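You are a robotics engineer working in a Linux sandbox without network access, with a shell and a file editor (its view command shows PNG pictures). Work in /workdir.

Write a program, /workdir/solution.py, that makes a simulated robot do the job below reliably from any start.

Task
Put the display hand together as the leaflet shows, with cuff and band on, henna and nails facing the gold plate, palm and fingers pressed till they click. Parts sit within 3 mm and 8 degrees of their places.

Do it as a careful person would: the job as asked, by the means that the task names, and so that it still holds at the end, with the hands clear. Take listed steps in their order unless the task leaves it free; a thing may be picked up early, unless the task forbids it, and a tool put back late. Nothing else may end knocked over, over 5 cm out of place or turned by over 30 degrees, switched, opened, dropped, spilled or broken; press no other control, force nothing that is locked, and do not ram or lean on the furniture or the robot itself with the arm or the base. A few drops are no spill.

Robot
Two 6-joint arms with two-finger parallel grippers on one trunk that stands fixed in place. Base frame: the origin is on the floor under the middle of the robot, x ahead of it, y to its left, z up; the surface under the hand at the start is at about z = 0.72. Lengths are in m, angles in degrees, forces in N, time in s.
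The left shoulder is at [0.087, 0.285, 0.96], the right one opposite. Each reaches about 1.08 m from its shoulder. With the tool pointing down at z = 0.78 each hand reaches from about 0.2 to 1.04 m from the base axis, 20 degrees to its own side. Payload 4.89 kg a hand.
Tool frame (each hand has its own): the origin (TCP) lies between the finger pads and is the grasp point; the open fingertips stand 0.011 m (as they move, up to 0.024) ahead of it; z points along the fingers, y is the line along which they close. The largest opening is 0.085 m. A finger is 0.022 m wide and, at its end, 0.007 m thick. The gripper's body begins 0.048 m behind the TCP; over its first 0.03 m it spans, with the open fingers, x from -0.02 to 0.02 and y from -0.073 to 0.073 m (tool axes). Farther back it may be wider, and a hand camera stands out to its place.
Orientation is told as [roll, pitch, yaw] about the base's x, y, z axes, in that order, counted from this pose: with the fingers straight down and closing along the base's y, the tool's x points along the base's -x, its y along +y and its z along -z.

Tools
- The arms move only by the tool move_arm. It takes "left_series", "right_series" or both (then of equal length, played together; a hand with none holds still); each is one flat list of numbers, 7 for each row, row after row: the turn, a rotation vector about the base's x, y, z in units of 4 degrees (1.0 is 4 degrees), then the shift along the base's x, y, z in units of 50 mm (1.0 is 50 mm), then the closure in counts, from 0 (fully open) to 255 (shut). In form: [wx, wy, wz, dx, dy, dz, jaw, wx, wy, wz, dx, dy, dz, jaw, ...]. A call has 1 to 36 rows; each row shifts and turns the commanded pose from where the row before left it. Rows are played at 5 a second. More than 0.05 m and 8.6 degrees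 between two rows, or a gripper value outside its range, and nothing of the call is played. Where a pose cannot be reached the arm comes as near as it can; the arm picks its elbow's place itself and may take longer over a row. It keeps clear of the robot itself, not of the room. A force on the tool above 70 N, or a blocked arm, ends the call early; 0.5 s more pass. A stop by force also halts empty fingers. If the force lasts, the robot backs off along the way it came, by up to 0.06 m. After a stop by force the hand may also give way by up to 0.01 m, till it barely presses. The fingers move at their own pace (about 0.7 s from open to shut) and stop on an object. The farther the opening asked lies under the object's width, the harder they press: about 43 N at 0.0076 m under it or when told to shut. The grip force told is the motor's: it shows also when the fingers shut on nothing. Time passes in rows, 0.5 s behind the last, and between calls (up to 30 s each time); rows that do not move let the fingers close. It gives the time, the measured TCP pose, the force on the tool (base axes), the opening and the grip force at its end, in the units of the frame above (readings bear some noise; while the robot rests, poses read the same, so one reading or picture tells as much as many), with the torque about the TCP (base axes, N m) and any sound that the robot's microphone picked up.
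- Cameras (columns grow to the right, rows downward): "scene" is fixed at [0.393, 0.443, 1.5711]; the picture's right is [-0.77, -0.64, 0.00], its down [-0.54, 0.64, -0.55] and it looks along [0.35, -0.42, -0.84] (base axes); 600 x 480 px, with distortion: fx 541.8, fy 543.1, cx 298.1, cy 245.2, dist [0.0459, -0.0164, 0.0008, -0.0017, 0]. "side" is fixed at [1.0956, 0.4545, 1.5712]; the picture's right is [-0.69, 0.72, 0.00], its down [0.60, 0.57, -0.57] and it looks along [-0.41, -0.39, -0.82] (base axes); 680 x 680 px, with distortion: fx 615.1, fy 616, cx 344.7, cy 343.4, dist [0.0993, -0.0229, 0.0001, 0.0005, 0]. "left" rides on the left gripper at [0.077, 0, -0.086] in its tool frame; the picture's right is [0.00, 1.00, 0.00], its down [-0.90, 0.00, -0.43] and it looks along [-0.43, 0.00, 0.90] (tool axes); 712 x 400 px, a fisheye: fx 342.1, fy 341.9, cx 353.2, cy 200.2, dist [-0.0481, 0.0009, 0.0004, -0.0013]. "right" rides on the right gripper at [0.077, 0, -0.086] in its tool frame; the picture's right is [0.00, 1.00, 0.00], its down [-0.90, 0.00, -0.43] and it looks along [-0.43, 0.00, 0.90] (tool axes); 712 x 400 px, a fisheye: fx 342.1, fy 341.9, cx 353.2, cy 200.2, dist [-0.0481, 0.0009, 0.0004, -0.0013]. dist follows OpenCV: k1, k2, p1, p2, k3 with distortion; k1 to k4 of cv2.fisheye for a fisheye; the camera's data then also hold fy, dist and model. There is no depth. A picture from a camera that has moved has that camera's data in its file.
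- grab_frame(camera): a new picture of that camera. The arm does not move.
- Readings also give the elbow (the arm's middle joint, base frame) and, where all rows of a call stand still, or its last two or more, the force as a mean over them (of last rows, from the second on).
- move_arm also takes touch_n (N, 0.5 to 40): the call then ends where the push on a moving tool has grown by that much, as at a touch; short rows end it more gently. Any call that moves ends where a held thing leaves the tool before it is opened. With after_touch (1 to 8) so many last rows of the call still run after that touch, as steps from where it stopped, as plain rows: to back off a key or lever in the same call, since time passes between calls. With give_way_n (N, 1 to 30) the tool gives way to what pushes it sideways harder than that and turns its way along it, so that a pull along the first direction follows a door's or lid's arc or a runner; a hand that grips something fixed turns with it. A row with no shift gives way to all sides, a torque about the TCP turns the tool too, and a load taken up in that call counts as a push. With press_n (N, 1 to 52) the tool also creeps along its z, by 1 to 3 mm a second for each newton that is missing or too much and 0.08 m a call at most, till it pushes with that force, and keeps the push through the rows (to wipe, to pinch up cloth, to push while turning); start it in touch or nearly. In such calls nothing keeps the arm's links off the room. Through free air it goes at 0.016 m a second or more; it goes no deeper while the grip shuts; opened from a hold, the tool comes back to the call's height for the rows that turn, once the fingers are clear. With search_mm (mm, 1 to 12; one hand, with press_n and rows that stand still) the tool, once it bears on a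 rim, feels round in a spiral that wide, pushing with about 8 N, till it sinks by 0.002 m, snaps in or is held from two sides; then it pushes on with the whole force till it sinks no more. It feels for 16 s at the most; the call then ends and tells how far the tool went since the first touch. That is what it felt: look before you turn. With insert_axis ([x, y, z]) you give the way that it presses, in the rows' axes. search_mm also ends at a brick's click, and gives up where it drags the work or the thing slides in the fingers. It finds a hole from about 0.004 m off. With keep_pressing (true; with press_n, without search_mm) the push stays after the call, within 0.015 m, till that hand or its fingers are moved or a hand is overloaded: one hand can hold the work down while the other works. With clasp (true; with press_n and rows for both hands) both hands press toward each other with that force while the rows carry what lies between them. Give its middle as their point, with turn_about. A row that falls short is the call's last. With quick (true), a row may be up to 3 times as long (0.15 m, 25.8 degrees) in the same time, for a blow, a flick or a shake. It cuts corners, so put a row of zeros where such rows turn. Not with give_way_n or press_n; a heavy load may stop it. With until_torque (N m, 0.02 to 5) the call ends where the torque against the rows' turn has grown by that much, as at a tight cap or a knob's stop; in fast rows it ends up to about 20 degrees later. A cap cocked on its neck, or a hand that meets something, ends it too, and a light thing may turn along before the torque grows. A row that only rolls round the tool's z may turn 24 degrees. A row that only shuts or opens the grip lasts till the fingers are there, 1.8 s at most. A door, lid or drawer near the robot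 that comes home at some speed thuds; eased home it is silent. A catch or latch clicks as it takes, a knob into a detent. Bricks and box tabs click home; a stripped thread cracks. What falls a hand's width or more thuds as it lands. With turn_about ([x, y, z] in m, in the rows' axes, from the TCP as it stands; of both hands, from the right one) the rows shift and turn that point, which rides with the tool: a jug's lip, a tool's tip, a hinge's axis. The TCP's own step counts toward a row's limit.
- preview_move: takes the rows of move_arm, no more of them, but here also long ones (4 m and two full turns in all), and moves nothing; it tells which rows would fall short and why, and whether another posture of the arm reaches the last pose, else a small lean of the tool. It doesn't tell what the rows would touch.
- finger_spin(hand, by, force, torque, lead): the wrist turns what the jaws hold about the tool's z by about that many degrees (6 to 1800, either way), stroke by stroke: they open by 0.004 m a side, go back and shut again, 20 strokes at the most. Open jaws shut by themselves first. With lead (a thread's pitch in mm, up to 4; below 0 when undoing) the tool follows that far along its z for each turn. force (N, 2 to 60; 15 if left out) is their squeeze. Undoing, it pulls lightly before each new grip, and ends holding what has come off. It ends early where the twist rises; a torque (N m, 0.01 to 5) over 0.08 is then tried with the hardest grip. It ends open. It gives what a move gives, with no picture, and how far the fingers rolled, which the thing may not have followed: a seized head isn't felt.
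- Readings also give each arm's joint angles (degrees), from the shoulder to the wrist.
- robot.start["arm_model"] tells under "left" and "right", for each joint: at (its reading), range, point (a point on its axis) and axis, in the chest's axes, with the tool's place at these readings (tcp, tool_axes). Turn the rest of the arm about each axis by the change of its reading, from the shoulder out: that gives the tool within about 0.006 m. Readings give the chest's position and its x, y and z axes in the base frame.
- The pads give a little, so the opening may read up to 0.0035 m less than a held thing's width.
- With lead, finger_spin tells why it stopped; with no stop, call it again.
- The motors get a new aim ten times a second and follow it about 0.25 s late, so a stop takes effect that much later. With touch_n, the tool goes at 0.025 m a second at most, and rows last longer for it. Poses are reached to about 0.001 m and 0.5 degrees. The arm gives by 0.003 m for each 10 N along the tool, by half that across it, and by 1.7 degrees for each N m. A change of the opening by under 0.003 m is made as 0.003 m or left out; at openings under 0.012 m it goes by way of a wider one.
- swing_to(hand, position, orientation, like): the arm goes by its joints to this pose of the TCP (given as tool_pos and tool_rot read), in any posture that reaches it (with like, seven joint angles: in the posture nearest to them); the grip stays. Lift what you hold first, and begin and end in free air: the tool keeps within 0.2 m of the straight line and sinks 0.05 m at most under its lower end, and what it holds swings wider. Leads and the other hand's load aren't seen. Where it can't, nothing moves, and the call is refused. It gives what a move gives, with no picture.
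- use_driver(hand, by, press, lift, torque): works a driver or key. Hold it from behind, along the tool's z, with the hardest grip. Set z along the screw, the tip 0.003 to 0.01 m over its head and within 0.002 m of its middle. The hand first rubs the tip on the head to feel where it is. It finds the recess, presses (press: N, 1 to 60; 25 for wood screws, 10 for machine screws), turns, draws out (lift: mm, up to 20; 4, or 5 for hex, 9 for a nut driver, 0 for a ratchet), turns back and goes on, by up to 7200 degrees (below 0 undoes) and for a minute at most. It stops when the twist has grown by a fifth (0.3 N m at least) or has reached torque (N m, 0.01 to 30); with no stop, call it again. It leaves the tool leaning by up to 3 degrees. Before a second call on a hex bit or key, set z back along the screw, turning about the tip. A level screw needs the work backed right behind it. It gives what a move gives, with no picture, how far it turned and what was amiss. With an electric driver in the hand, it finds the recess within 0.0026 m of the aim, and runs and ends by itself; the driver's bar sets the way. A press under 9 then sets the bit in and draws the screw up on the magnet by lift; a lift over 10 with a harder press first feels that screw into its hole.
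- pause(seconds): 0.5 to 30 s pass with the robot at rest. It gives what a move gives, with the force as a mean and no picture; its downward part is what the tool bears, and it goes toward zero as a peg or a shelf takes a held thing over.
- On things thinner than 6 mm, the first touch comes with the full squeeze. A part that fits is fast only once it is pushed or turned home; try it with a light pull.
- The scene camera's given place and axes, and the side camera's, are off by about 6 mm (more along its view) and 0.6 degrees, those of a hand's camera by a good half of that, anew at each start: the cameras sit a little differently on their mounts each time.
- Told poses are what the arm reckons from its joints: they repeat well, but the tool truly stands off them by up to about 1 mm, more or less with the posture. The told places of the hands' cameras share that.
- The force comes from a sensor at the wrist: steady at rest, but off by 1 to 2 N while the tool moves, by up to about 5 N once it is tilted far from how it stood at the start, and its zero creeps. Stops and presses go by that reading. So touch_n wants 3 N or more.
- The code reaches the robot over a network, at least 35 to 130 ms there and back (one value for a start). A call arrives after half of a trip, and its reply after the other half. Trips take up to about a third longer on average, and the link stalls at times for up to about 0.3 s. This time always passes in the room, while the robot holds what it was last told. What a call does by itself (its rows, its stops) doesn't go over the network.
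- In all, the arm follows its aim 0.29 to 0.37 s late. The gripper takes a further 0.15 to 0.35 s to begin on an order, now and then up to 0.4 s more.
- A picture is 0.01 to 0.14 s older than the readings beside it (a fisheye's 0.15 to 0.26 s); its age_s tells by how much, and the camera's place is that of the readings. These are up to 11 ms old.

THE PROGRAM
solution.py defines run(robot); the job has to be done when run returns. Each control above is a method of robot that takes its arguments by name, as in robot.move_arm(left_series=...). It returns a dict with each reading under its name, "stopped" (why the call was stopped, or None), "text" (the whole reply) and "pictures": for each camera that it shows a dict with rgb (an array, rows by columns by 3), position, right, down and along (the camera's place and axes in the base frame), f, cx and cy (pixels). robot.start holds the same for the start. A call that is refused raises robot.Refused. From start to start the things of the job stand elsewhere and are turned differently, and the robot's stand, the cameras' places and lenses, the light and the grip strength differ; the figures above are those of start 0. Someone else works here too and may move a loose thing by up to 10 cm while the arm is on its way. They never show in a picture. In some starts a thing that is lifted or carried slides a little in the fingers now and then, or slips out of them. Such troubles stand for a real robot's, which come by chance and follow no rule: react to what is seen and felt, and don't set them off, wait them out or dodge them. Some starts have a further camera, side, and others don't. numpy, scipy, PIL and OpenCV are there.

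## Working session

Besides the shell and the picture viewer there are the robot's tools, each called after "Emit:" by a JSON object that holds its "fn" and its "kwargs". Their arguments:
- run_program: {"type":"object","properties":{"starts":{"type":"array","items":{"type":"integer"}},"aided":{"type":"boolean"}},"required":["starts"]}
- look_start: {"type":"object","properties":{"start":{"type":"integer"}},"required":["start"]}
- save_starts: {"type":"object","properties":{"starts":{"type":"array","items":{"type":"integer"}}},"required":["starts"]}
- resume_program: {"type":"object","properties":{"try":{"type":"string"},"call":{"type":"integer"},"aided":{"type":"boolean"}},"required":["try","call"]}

Start 0 reads:
time: 0.0
left_tool_pos: [0.6516, 0.4001, 1.0194]
left_tool_rot: [0.0, 0.0, -0.1]
left_ft_force: [0.0, 0.0, 0.0]
left_moment: [0.0, 0.0, 0.0]
left_gripper_width: 0.0851
left_gripper_force: 0.1
left_joint angles: [-11.2, 13.7, 0.0, 92.8, 106.5, 90.0, -11.2]
left_elbow: [0.1599, 0.433, 1.3729]
right_tool_pos: [0.6342, -0.205, 1.0676]
right_tool_rot: [0.0, 0.0, 0.0]
right_ft_force: [0.0, 0.0, 0.0]
right_moment: [0.0, 0.0, 0.0]
right_gripper_width: 0.0851
right_gripper_force: 0.0
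right_joint angles: [7.9, 15.2, 0.0, 83.7, 98.9, 90.0, 7.9]
right_elbow: [0.1689, -0.3981, 1.3701]
chest position: [0.0001, 0.0, 0.96]
chest axes: [[1.0, -0.0002, 0.0], [0.0002, 1.0, 0.0], [0.0, 0.0, 1.0]]
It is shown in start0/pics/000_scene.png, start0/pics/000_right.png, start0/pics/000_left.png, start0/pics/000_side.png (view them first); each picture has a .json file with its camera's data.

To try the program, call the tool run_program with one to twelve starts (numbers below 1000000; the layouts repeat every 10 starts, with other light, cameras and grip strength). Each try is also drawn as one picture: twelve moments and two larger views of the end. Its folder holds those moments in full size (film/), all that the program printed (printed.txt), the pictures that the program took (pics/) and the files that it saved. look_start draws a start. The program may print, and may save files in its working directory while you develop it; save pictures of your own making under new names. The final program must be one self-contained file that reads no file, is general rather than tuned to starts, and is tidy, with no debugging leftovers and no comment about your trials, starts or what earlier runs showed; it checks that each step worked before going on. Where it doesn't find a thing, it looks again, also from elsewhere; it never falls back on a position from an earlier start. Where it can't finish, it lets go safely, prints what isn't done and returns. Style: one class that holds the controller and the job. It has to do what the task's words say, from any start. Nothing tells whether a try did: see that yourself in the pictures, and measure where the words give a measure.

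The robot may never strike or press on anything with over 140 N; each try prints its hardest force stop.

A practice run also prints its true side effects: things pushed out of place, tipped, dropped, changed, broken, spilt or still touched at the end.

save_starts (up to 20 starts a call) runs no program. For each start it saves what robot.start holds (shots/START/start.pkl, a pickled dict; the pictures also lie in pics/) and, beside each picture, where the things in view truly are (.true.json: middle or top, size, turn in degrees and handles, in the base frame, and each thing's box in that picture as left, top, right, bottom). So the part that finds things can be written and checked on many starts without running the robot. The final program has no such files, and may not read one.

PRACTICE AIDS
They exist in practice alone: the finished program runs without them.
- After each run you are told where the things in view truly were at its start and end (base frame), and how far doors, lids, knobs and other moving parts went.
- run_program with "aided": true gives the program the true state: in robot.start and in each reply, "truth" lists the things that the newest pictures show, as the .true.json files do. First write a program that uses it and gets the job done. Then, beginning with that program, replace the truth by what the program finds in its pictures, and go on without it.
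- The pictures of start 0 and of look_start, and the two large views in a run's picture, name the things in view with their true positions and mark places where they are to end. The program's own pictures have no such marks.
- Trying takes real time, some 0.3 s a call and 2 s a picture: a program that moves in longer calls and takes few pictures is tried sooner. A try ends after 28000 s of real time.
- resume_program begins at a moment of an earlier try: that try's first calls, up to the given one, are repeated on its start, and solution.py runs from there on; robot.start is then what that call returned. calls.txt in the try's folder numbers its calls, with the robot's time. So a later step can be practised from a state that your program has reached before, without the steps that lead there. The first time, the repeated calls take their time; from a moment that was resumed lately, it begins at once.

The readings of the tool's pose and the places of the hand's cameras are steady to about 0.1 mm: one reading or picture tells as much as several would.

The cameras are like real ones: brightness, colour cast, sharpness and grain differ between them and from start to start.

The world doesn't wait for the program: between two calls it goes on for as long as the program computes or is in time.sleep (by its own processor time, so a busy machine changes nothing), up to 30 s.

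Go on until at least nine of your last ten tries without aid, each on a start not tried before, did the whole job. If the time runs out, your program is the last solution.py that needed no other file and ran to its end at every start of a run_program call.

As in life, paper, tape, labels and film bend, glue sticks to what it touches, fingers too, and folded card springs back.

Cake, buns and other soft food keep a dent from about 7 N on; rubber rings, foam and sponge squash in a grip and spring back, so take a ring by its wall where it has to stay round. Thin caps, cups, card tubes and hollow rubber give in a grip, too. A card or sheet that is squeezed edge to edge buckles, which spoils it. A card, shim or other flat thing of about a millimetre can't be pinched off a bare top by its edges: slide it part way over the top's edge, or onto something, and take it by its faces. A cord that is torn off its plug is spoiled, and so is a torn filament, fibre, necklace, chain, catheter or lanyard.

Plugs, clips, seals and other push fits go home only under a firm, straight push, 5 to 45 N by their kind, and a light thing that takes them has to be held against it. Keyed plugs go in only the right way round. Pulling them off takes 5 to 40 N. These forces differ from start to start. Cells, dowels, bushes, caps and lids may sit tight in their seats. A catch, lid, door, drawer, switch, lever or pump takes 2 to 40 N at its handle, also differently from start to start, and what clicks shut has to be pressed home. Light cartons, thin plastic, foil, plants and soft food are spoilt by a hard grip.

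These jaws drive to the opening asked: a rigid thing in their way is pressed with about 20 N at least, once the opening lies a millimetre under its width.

```bash
cd /workdir && ls -laR . | head -50 && cat start0/pics/*.json
```

```text
.:
total 16
drwxr-xr-x  4 agent agent 4096 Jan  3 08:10 .
drwxr-xr-x 22 root  root  4096 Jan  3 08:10 ..
drwxr-xr-x  2 agent agent 4096 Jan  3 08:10 pics
drwxr-xr-x  3 agent agent 4096 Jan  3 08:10 start0

./pics:
total 8
drwxr-xr-x 2 agent agent 4096 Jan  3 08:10 .
drwxr-xr-x 4 agent agent 4096 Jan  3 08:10 ..

./start0:
total 12
drwxr-xr-x 3 agent agent 4096 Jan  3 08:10 .
drwxr-xr-x 4 agent agent 4096 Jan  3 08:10 ..
drwxr-xr-x 2 agent agent 4096 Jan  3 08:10 pics

./start0/pics:
total 1828
drwxr-xr-x 2 agent agent   4096 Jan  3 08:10 .
drwxr-xr-x 3 agent agent   4096 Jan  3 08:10 ..
-rw-r--r-- 1 agent agent    272 Jan  1  1970 000_left.json
-rw-r--r-- 1 agent agent 372329 Jan  1  1970 000_left.png
-rw-r--r-- 1 agent agent    270 Jan  1  1970 000_right.json
-rw-r--r-- 1 agent agent 445600 Jan  1  1970 000_right.png
-rw-r--r-- 1 agent agent    275 Jan  1  1970 000_scene.json
-rw-r--r-- 1 agent agent 464145 Jan  1  1970 000_scene.png
-rw-r--r-- 1 agent agent    275 Jan  1  1970 000_side.json
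-rw-r--r-- 1 agent agent 559628 Jan  1  1970 000_side.png
{"position": [0.5756, 0.4013, 1.1051], "right": [0.0004, 1.0, 0.0012], "down": [0.9035, -0.0009, 0.4286], "along": [0.4286, 0.0009, -0.9035], "f": 342.1, "cx": 353.2, "cy": 200.2, "fy": 341.9, "dist": [-0.0481, 0.0009, 0.0004, -0.0013], "model": "fisheye", "age_s": 0.179}{"position": [0.5575, -0.2041, 1.1543], "right": [-0.0006, 1.0, 0.0011], "down": [0.9036, 0.0, 0.4283], "along": [0.4283, 0.0013, -0.9036], "f": 342.1, "cx": 353.2, "cy": 200.2, "fy": 341.9, "dist": [-0.0481, 0.0009, 0.0004, -0.0013], "model": "fisheye", "age_s": 0.194}{"position": [0.393, 0.443, 1.5711], "right": [-0.7689, -0.6394, 0.0], "down": [-0.5358, 0.6443, -0.5457], "along": [0.3489, -0.4196, -0.838], "f": 541.8, "cx": 298.1, "cy": 245.2, "fy": 543.1, "dist": [0.0459, -0.0164, 0.0008, -0.0017, 0], "model": "radial", "age_s": 0.043}{"position": [1.0956, 0.4545, 1.5712], "right": [-0.6917, 0.7222, 0.0], "down": [0.5953, 0.5701, -0.5663], "along": [-0.409, -0.3917, -0.8242], "f": 615.1, "cx": 344.7, "cy": 343.4, "fy": 616.0, "dist": [0.0993, -0.0229, 0.0001, 0.0005, 0], "model": "radial", "age_s": 0.047}
```

View /workdir/start0/pics/000_scene.png

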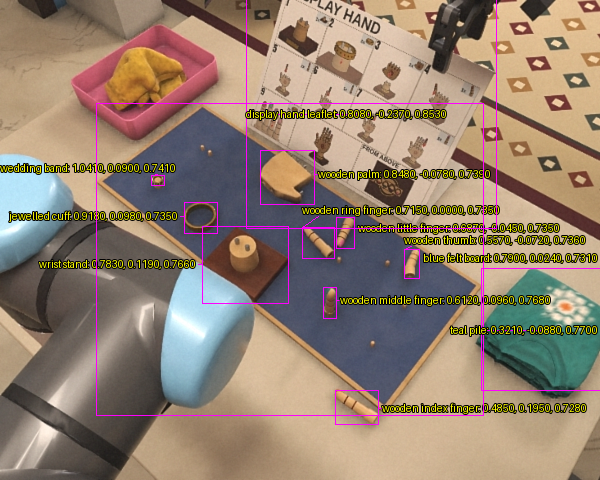

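View /workdir/start0/pics/000_side.png

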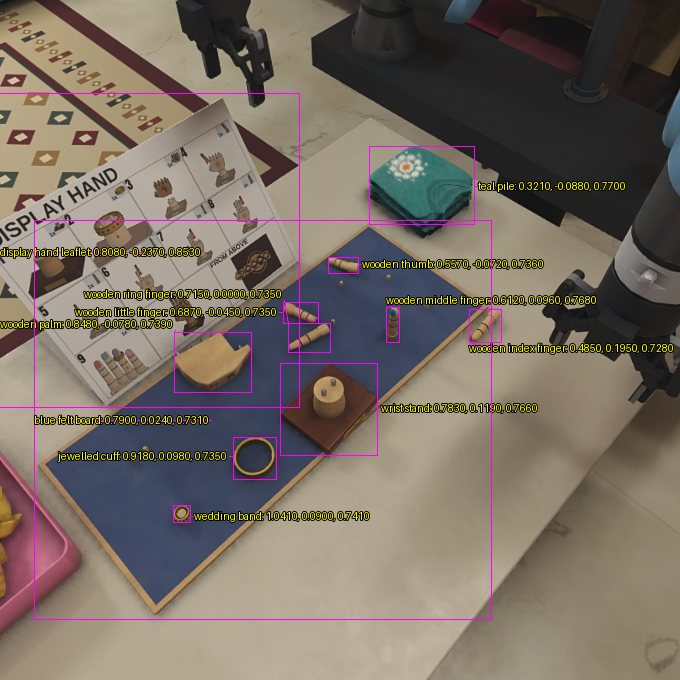

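View /workdir/start0/pics/000_left.png

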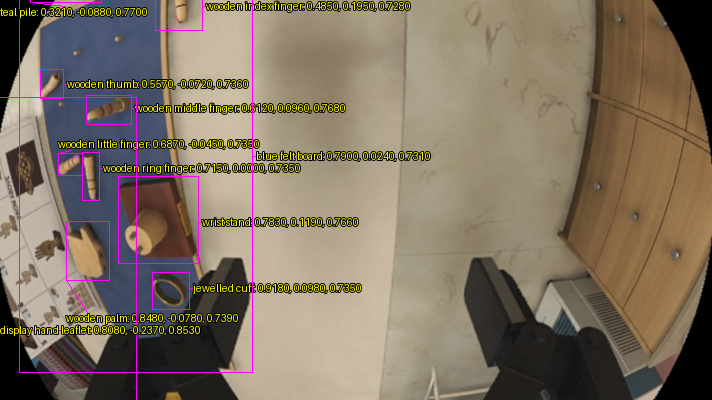

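View /workdir/start0/pics/000_right.png

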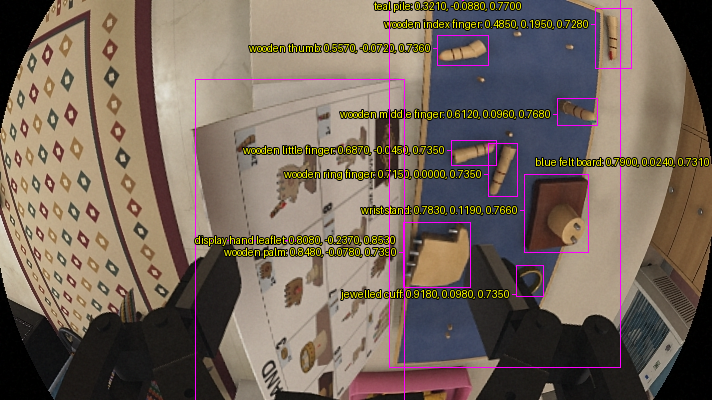

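Emit:
{"fn": "save_starts", "kwargs": {"starts": [0,1,2,3,4,5,6,7,8,9,10,11,12,13,14,15,16,17,18,19]}}

```text
shots/0: start.pkl, pics/000_scene.true.json, pics/000_right.true.json, pics/000_left.true.json, pics/000_side.true.json
shots/1: start.pkl, pics/000_scene.true.json, pics/000_right.true.json, pics/000_left.true.json, pics/000_side.true.json
shots/2: start.pkl, pics/000_scene.true.json, pics/000_right.true.json, pics/000_left.true.json, pics/000_side.true.json
shots/3: start.pkl, pics/000_scene.true.json, pics/000_right.true.json, pics/000_left.true.json, pics/000_side.true.json
shots/4: start.pkl, pics/000_scene.true.json, pics/000_right.true.json, pics/000_left.true.json, pics/000_side.true.json
shots/5: start.pkl, pics/000_scene.true.json, pics/000_right.true.json, pics/000_left.true.json, pics/000_side.true.json
shots/6: start.pkl, pics/000_scene.true.json, pics/000_right.true.json, pics/000_left.true.json, pics/000_side.true.json
shots/7: start.pkl, pics/000_scene.true.json, pics/000_right.true.json, pics/000_left.true.json, pics/000_side.true.json
shots/8: start.pkl, pics/000_scene.true.json, pics/000_right.true.json, pics/000_left.true.json, pics/000_side.true.json
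shots/9: start.pkl, pics/000_scene.true.json, pics/000_right.true.json, pics/000_left.true.json, pics/000_side.true.json
shots/10: start.pkl, pics/000_scene.true.json, pics/000_right.true.json, pics/000_left.true.json, pics/000_side.true.json
start 11: the simulator could not run this start; take another
shots/12: start.pkl, pics/000_scene.true.json, pics/000_right.true.json, pics/000_left.true.json, pics/000_side.true.json
shots/13: start.pkl, pics/000_scene.true.json, pics/000_right.true.json, pics/000_left.true.json, pics/000_side.true.json
shots/14: start.pkl, pics/000_scene.true.json, pics/000_right.true.json, pics/000_left.true.json, pics/000_side.true.json
shots/15: start.pkl, pics/000_scene.true.json, pics/000_right.true.json, pics/000_left.true.json, pics/000_side.true.json
shots/16: start.pkl, pics/000_scene.true.json, pics/000_right.true.json, pics/000_left.true.json, pics/000_side.true.json
shots/17: start.pkl, pics/000_scene.true.json, pics/000_right.true.json, pics/000_left.true.json, pics/000_side.true.json
shots/18: start.pkl, pics/000_scene.true.json, pics/000_right.true.json, pics/000_left.true.json, pics/000_side.true.json
shots/19: start.pkl, pics/000_scene.true.json, pics/000_right.true.json, pics/000_left.true.json, pics/000_side.true.json
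```

```bash
cd /workdir && nproc && free -g && python3 -V && pip list 2>/dev/null | head -100; which gcc g++ cc clang
```

```text
2
               total        used        free      shared  buff/cache   available
Mem:               3           0           3           0           0           3
Swap:              0           0           0
Python 3.13.15which: no gcc in (/usr/local/sbin:/usr/local/bin:/usr/sbin:/usr/bin:/sbin:/bin)
which: no g++ in (/usr/local/sbin:/usr/local/bin:/usr/sbin:/usr/bin:/sbin:/bin)
which: no cc in (/usr/local/sbin:/usr/local/bin:/usr/sbin:/usr/bin:/sbin:/bin)
which: no clang in (/usr/local/sbin:/usr/local/bin:/usr/sbin:/usr/bin:/sbin:/bin)
```

```bash
cd /workdir && ls shots/0 shots/0/pics; cat shots/0/pics/000_scene.true.json | python3 -m json.tool --compact; python3 -c "
import pickle, numpy, scipy, cv2, PIL
print(numpy.__version__, scipy.__version__, cv2.__version__, PIL.__version__)
d=pickle.load(open('shots/0/start.pkl','rb'))
for k,v in d.items():
    if k=='pictures':
        for c,p in v.items(): print(c,{a:(b if a!='rgb' else b.shape) for a,b in p.items()})
    else: print(k, ':', v)
"; python3 -c "
import pkgutil
print([m.name for m in pkgutil.iter_modules() if 'site-packages' in str(m.module_finder.path)])"
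```

```text
shots/0:
pics
start.pkl

shots/0/pics:
000_left.json
000_left.png
000_left.true.json
000_right.json
000_right.png
000_right.true.json
000_scene.json
000_scene.png
000_scene.true.json
000_side.json
000_side.png
000_side.true.json
{"time_s":0.0,"things":[{"name":"wrist stand","centre":[0.783,0.119,0.766],"size":[0.12,0.1,0.078],"yaw":-176.0,"tilt":0,"foot_top_z":[0.727,0.805],"box":[202,226,288,303]},{"name":"jewelled cuff","centre":[0.918,0.098,0.735],"size":[0.061,0.061,0.016],"yaw":-157.0,"tilt":0,"foot_top_z":[0.727,0.743],"box":[184,202,217,233]},{"name":"wedding band","centre":[1.041,0.09,0.741],"size":[0.022,0.022,0.008],"yaw":179.0,"tilt":0,"foot_top_z":[0.737,0.745],"box":[151,175,164,185]},{"name":"wooden palm","centre":[0.848,-0.078,0.739],"size":[0.111,0.024,0.09],"yaw":-10.0,"tilt":90,"foot_top_z":[0.727,0.751],"box":[260,150,314,204]},{"name":"wooden thumb","centre":[0.557,-0.072,0.736],"size":[0.029,0.019,0.058],"yaw":34.0,"tilt":89,"foot_top_z":[0.722,0.749],"box":[404,249,419,278]},{"name":"wooden index finger","centre":[0.485,0.195,0.728],"size":[0.019,0.019,0.073],"yaw":99.0,"tilt":92,"foot_top_z":[0.714,0.742],"box":[335,390,378,424]},{"name":"wooden middle finger","centre":[0.612,0.096,0.768],"size":[0.019,0.019,0.082],"yaw":99.0,"tilt":0,"foot_top_z":[0.727,0.809],"box":[323,287,336,318]},{"name":"wooden ring finger","centre":[0.715,0.0,0.735],"size":[0.019,0.019,0.076],"yaw":73.0,"tilt":92,"foot_top_z":[0.721,0.749],"box":[302,227,334,258]},{"name":"wooden little finger","centre":[0.687,-0.045,0.735],"size":[0.019,0.019,0.061],"yaw":22.0,"tilt":93,"foot_top_z":[0.721,0.749],"box":[336,217,354,248]},{"name":"display hand leaflet","centre":[0.808,-0.237,0.853],"size":[0.42,0.193,0.265],"yaw":-179.0,"tilt":0,"foot_top_z":[0.72,0.985],"box":[246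,-3,496,228]},{"name":"blue felt board","centre":[0.79,0.024,0.731],"size":[0.7,0.29,0.022],"yaw":179.0,"tilt":0,"foot_top_z":[0.72,0.742],"box":[96,103,483,415]},{"name":"teal pile","centre":[0.321,-0.088,0.77],"size":[0.163,0.178,0.02],"yaw":0.0,"tilt":0,"foot_top_z":[0.76,0.78],"box":[481,268,609,390]}]}
2.3.5 1.16.1 4.12.0 12.3.0
stopped : None
text : time: 0.0
left_tool_pos: [0.6516, 0.4001, 1.0194]
left_tool_rot: [0.0, 0.0, -0.1]
left_ft_force: [0.0, 0.0, 0.0]
left_moment: [0.0, 0.0, 0.0]
left_gripper_width: 0.0851
left_gripper_force: 0.1
left_joint angles: [-11.2, 13.7, 0.0, 92.8, 106.5, 90.0, -11.2]
left_elbow: [0.1599, 0.433, 1.3729]
right_tool_pos: [0.6342, -0.205, 1.0676]
right_tool_rot: [0.0, 0.0, 0.0]
right_ft_force: [0.0, 0.0, 0.0]
right_moment: [0.0, 0.0, 0.0]
right_gripper_width: 0.0851
right_gripper_force: 0.0
right_joint angles: [7.9, 15.2, 0.0, 83.7, 98.9, 90.0, 7.9]
right_elbow: [0.1689, -0.3981, 1.3701]
chest position: [0.0001, 0.0, 0.96]
chest axes: [[1.0, -0.0002, 0.0], [0.0002, 1.0, 0.0], [0.0, 0.0, 1.0]]
time : 0.0
left_tool_pos : [0.6516, 0.4001, 1.0194]
left_tool_rot : [0.0, 0.0, -0.1]
left_ft_force : [0.0, 0.0, 0.0]
left_moment : [0.0, 0.0, 0.0]
left_gripper_width : 0.0851
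left_gripper_force : 0.1
left_joint angles : [-11.2, 13.7, 0.0, 92.8, 106.5, 90.0, -11.2]
left_elbow : [0.1599, 0.433, 1.3729]
right_tool_pos : [0.6342, -0.205, 1.0676]
right_tool_rot : [0.0, 0.0, 0.0]
right_ft_force : [0.0, 0.0, 0.0]
right_moment : [0.0, 0.0, 0.0]
right_gripper_width : 0.0851
right_gripper_force : 0.0
right_joint angles : [7.9, 15.2, 0.0, 83.7, 98.9, 90.0, 7.9]
right_elbow : [0.1689, -0.3981, 1.3701]
chest position : [0.0001, 0.0, 0.96]
chest axes : [[1.0, -0.0002, 0.0], [0.0002, 1.0, 0.0], [0.0, 0.0, 1.0]]
scene {'position': array([0.393 , 0.443 , 1.5711]), 'right': array([-0.7689, -0.6394,  0.    ]), 'down': array([-0.5358,  0.6443, -0.5457]), 'along': array([ 0.3489, -0.4196, -0.838 ]), 'f': 541.8, 'cx': 298.1, 'cy': 245.2, 'fy': 543.1, 'dist': array([ 0.0459, -0.0164,  0.0008, -0.0017,  0.    ]), 'model': 'radial', 'age_s': 0.043, 'rgb': (480, 600, 3)}
right {'position': array([ 0.5575, -0.2041,  1.1543]), 'right': array([-6.0e-04,  1.0e+00,  1.1e-03]), 'down': array([0.9036, 0.    , 0.4283]), 'along': array([ 0.4283,  0.0013, -0.9036]), 'f': 342.1, 'cx': 353.2, 'cy': 200.2, 'fy': 341.9, 'dist': array([-0.0481,  0.0009,  0.0004, -0.0013]), 'model': 'fisheye', 'age_s': 0.194, 'rgb': (400, 712, 3)}
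left {'position': array([0.5756, 0.4013, 1.1051]), 'right': array([4.0e-04, 1.0e+00, 1.2e-03]), 'down': array([ 9.035e-01, -9.000e-04,  4.286e-01]), 'along': array([ 4.286e-01,  9.000e-04, -9.035e-01]), 'f': 342.1, 'cx': 353.2, 'cy': 200.2, 'fy': 341.9, 'dist': array([-0.0481,  0.0009,  0.0004, -0.0013]), 'model': 'fisheye', 'age_s': 0.179, 'rgb': (400, 712, 3)}
side {'position': array([1.0956, 0.4545, 1.5712]), 'right': array([-0.6917,  0.7222,  0.    ]), 'down': array([ 0.5953,  0.5701, -0.5663]), 'along': array([-0.409 , -0.3917, -0.8242]), 'f': 615.1, 'cx': 344.7, 'cy': 343.4, 'fy': 616.0, 'dist': array([ 0.0993, -0.0229,  0.0001,  0.0005,  0.    ]), 'model': 'radial', 'age_s': 0.047, 'rgb': (680, 680, 3)}
arm_model : {'left': {'at': [-11.17, 13.73, 0.0, 92.8, 106.53, 90.01, -11.21], 'range': [[-170.0, 170.0], [-95.0, 112.0], [0.0, 0.0], [2.0, 164.0], [-66.0, 273.0], [-170.0, 170.0], [-175.0, 175.0]], 'point': [[0.06, 0.42, 0.0], [0.0867, 0.2846, 0.0], [0.0867, 0.2846, 0.0], [0.1603, 0.4327, 0.4129], [0.529, 0.5054, 0.3013], [0.5536, 0.3808, 0.3013], [0.6517, 0.4002, 0.2013]], 'axis': [[0.0, 0.0, -1.0], [-0.1937, 0.9811, 0.0], [0.0, 0.0, 0.0], [-0.1937, 0.9811, 0.0], [0.1937, -0.9811, 0.0], [0.9811, 0.1937, -0.0001], [0.0001, -0.0001, 1.0]], 'slides': [False, False, False, False, False, False, False], 'tcp': [0.6517, 0.4002, 0.0593], 'tool_axes': [[-1.0, 0.0008, 0.0001], [0.0008, 1.0, 0.0001], [-0.0001, 0.0001, -1.0]]}, 'right': {'at': [7.91, 15.18, 0.0, 83.7, 98.86, 89.99, 7.91], 'range': [[-170.0, 170.0], [-95.0, 112.0], [0.0, 0.0], [2.0, 164.0], [-66.0, 273.0], [-170.0, 170.0], [-175.0, 175.0]], 'point': [[0.06, -0.42, 0.0], [0.041, -0.2833, 0.0], [0.041, -0.2833, 0.0], [0.1693, -0.3977, 0.4102], [0.5529, -0.3444, 0.3496], [0.5354, -0.2187, 0.3496], [0.6344, -0.2049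, 0.2496]], 'axis': [[0.0, 0.0, 1.0], [-0.1376, 0.9905, 0.0], [0.0, 0.0, 0.0], [-0.1376, 0.9905, 0.0], [0.1376, -0.9905, 0.0], [-0.9905, -0.1376, 0.0004], [-0.0004, 0.0001, -1.0]], 'slides': [False, False, False, False, False, False, False], 'tcp': [0.6344, -0.2049, 0.1075], 'tool_axes': [[-1.0, 0.0, 0.0004], [0.0, 1.0, 0.0001], [-0.0004, 0.0001, -1.0]]}}
['OpenGL', 'PIL', 'absl', 'etils', 'fsspec', 'glfw', 'importlib_resources', 'mujoco', 'numpy', 'scipy', 'typing_extensions', 'zipp']
```

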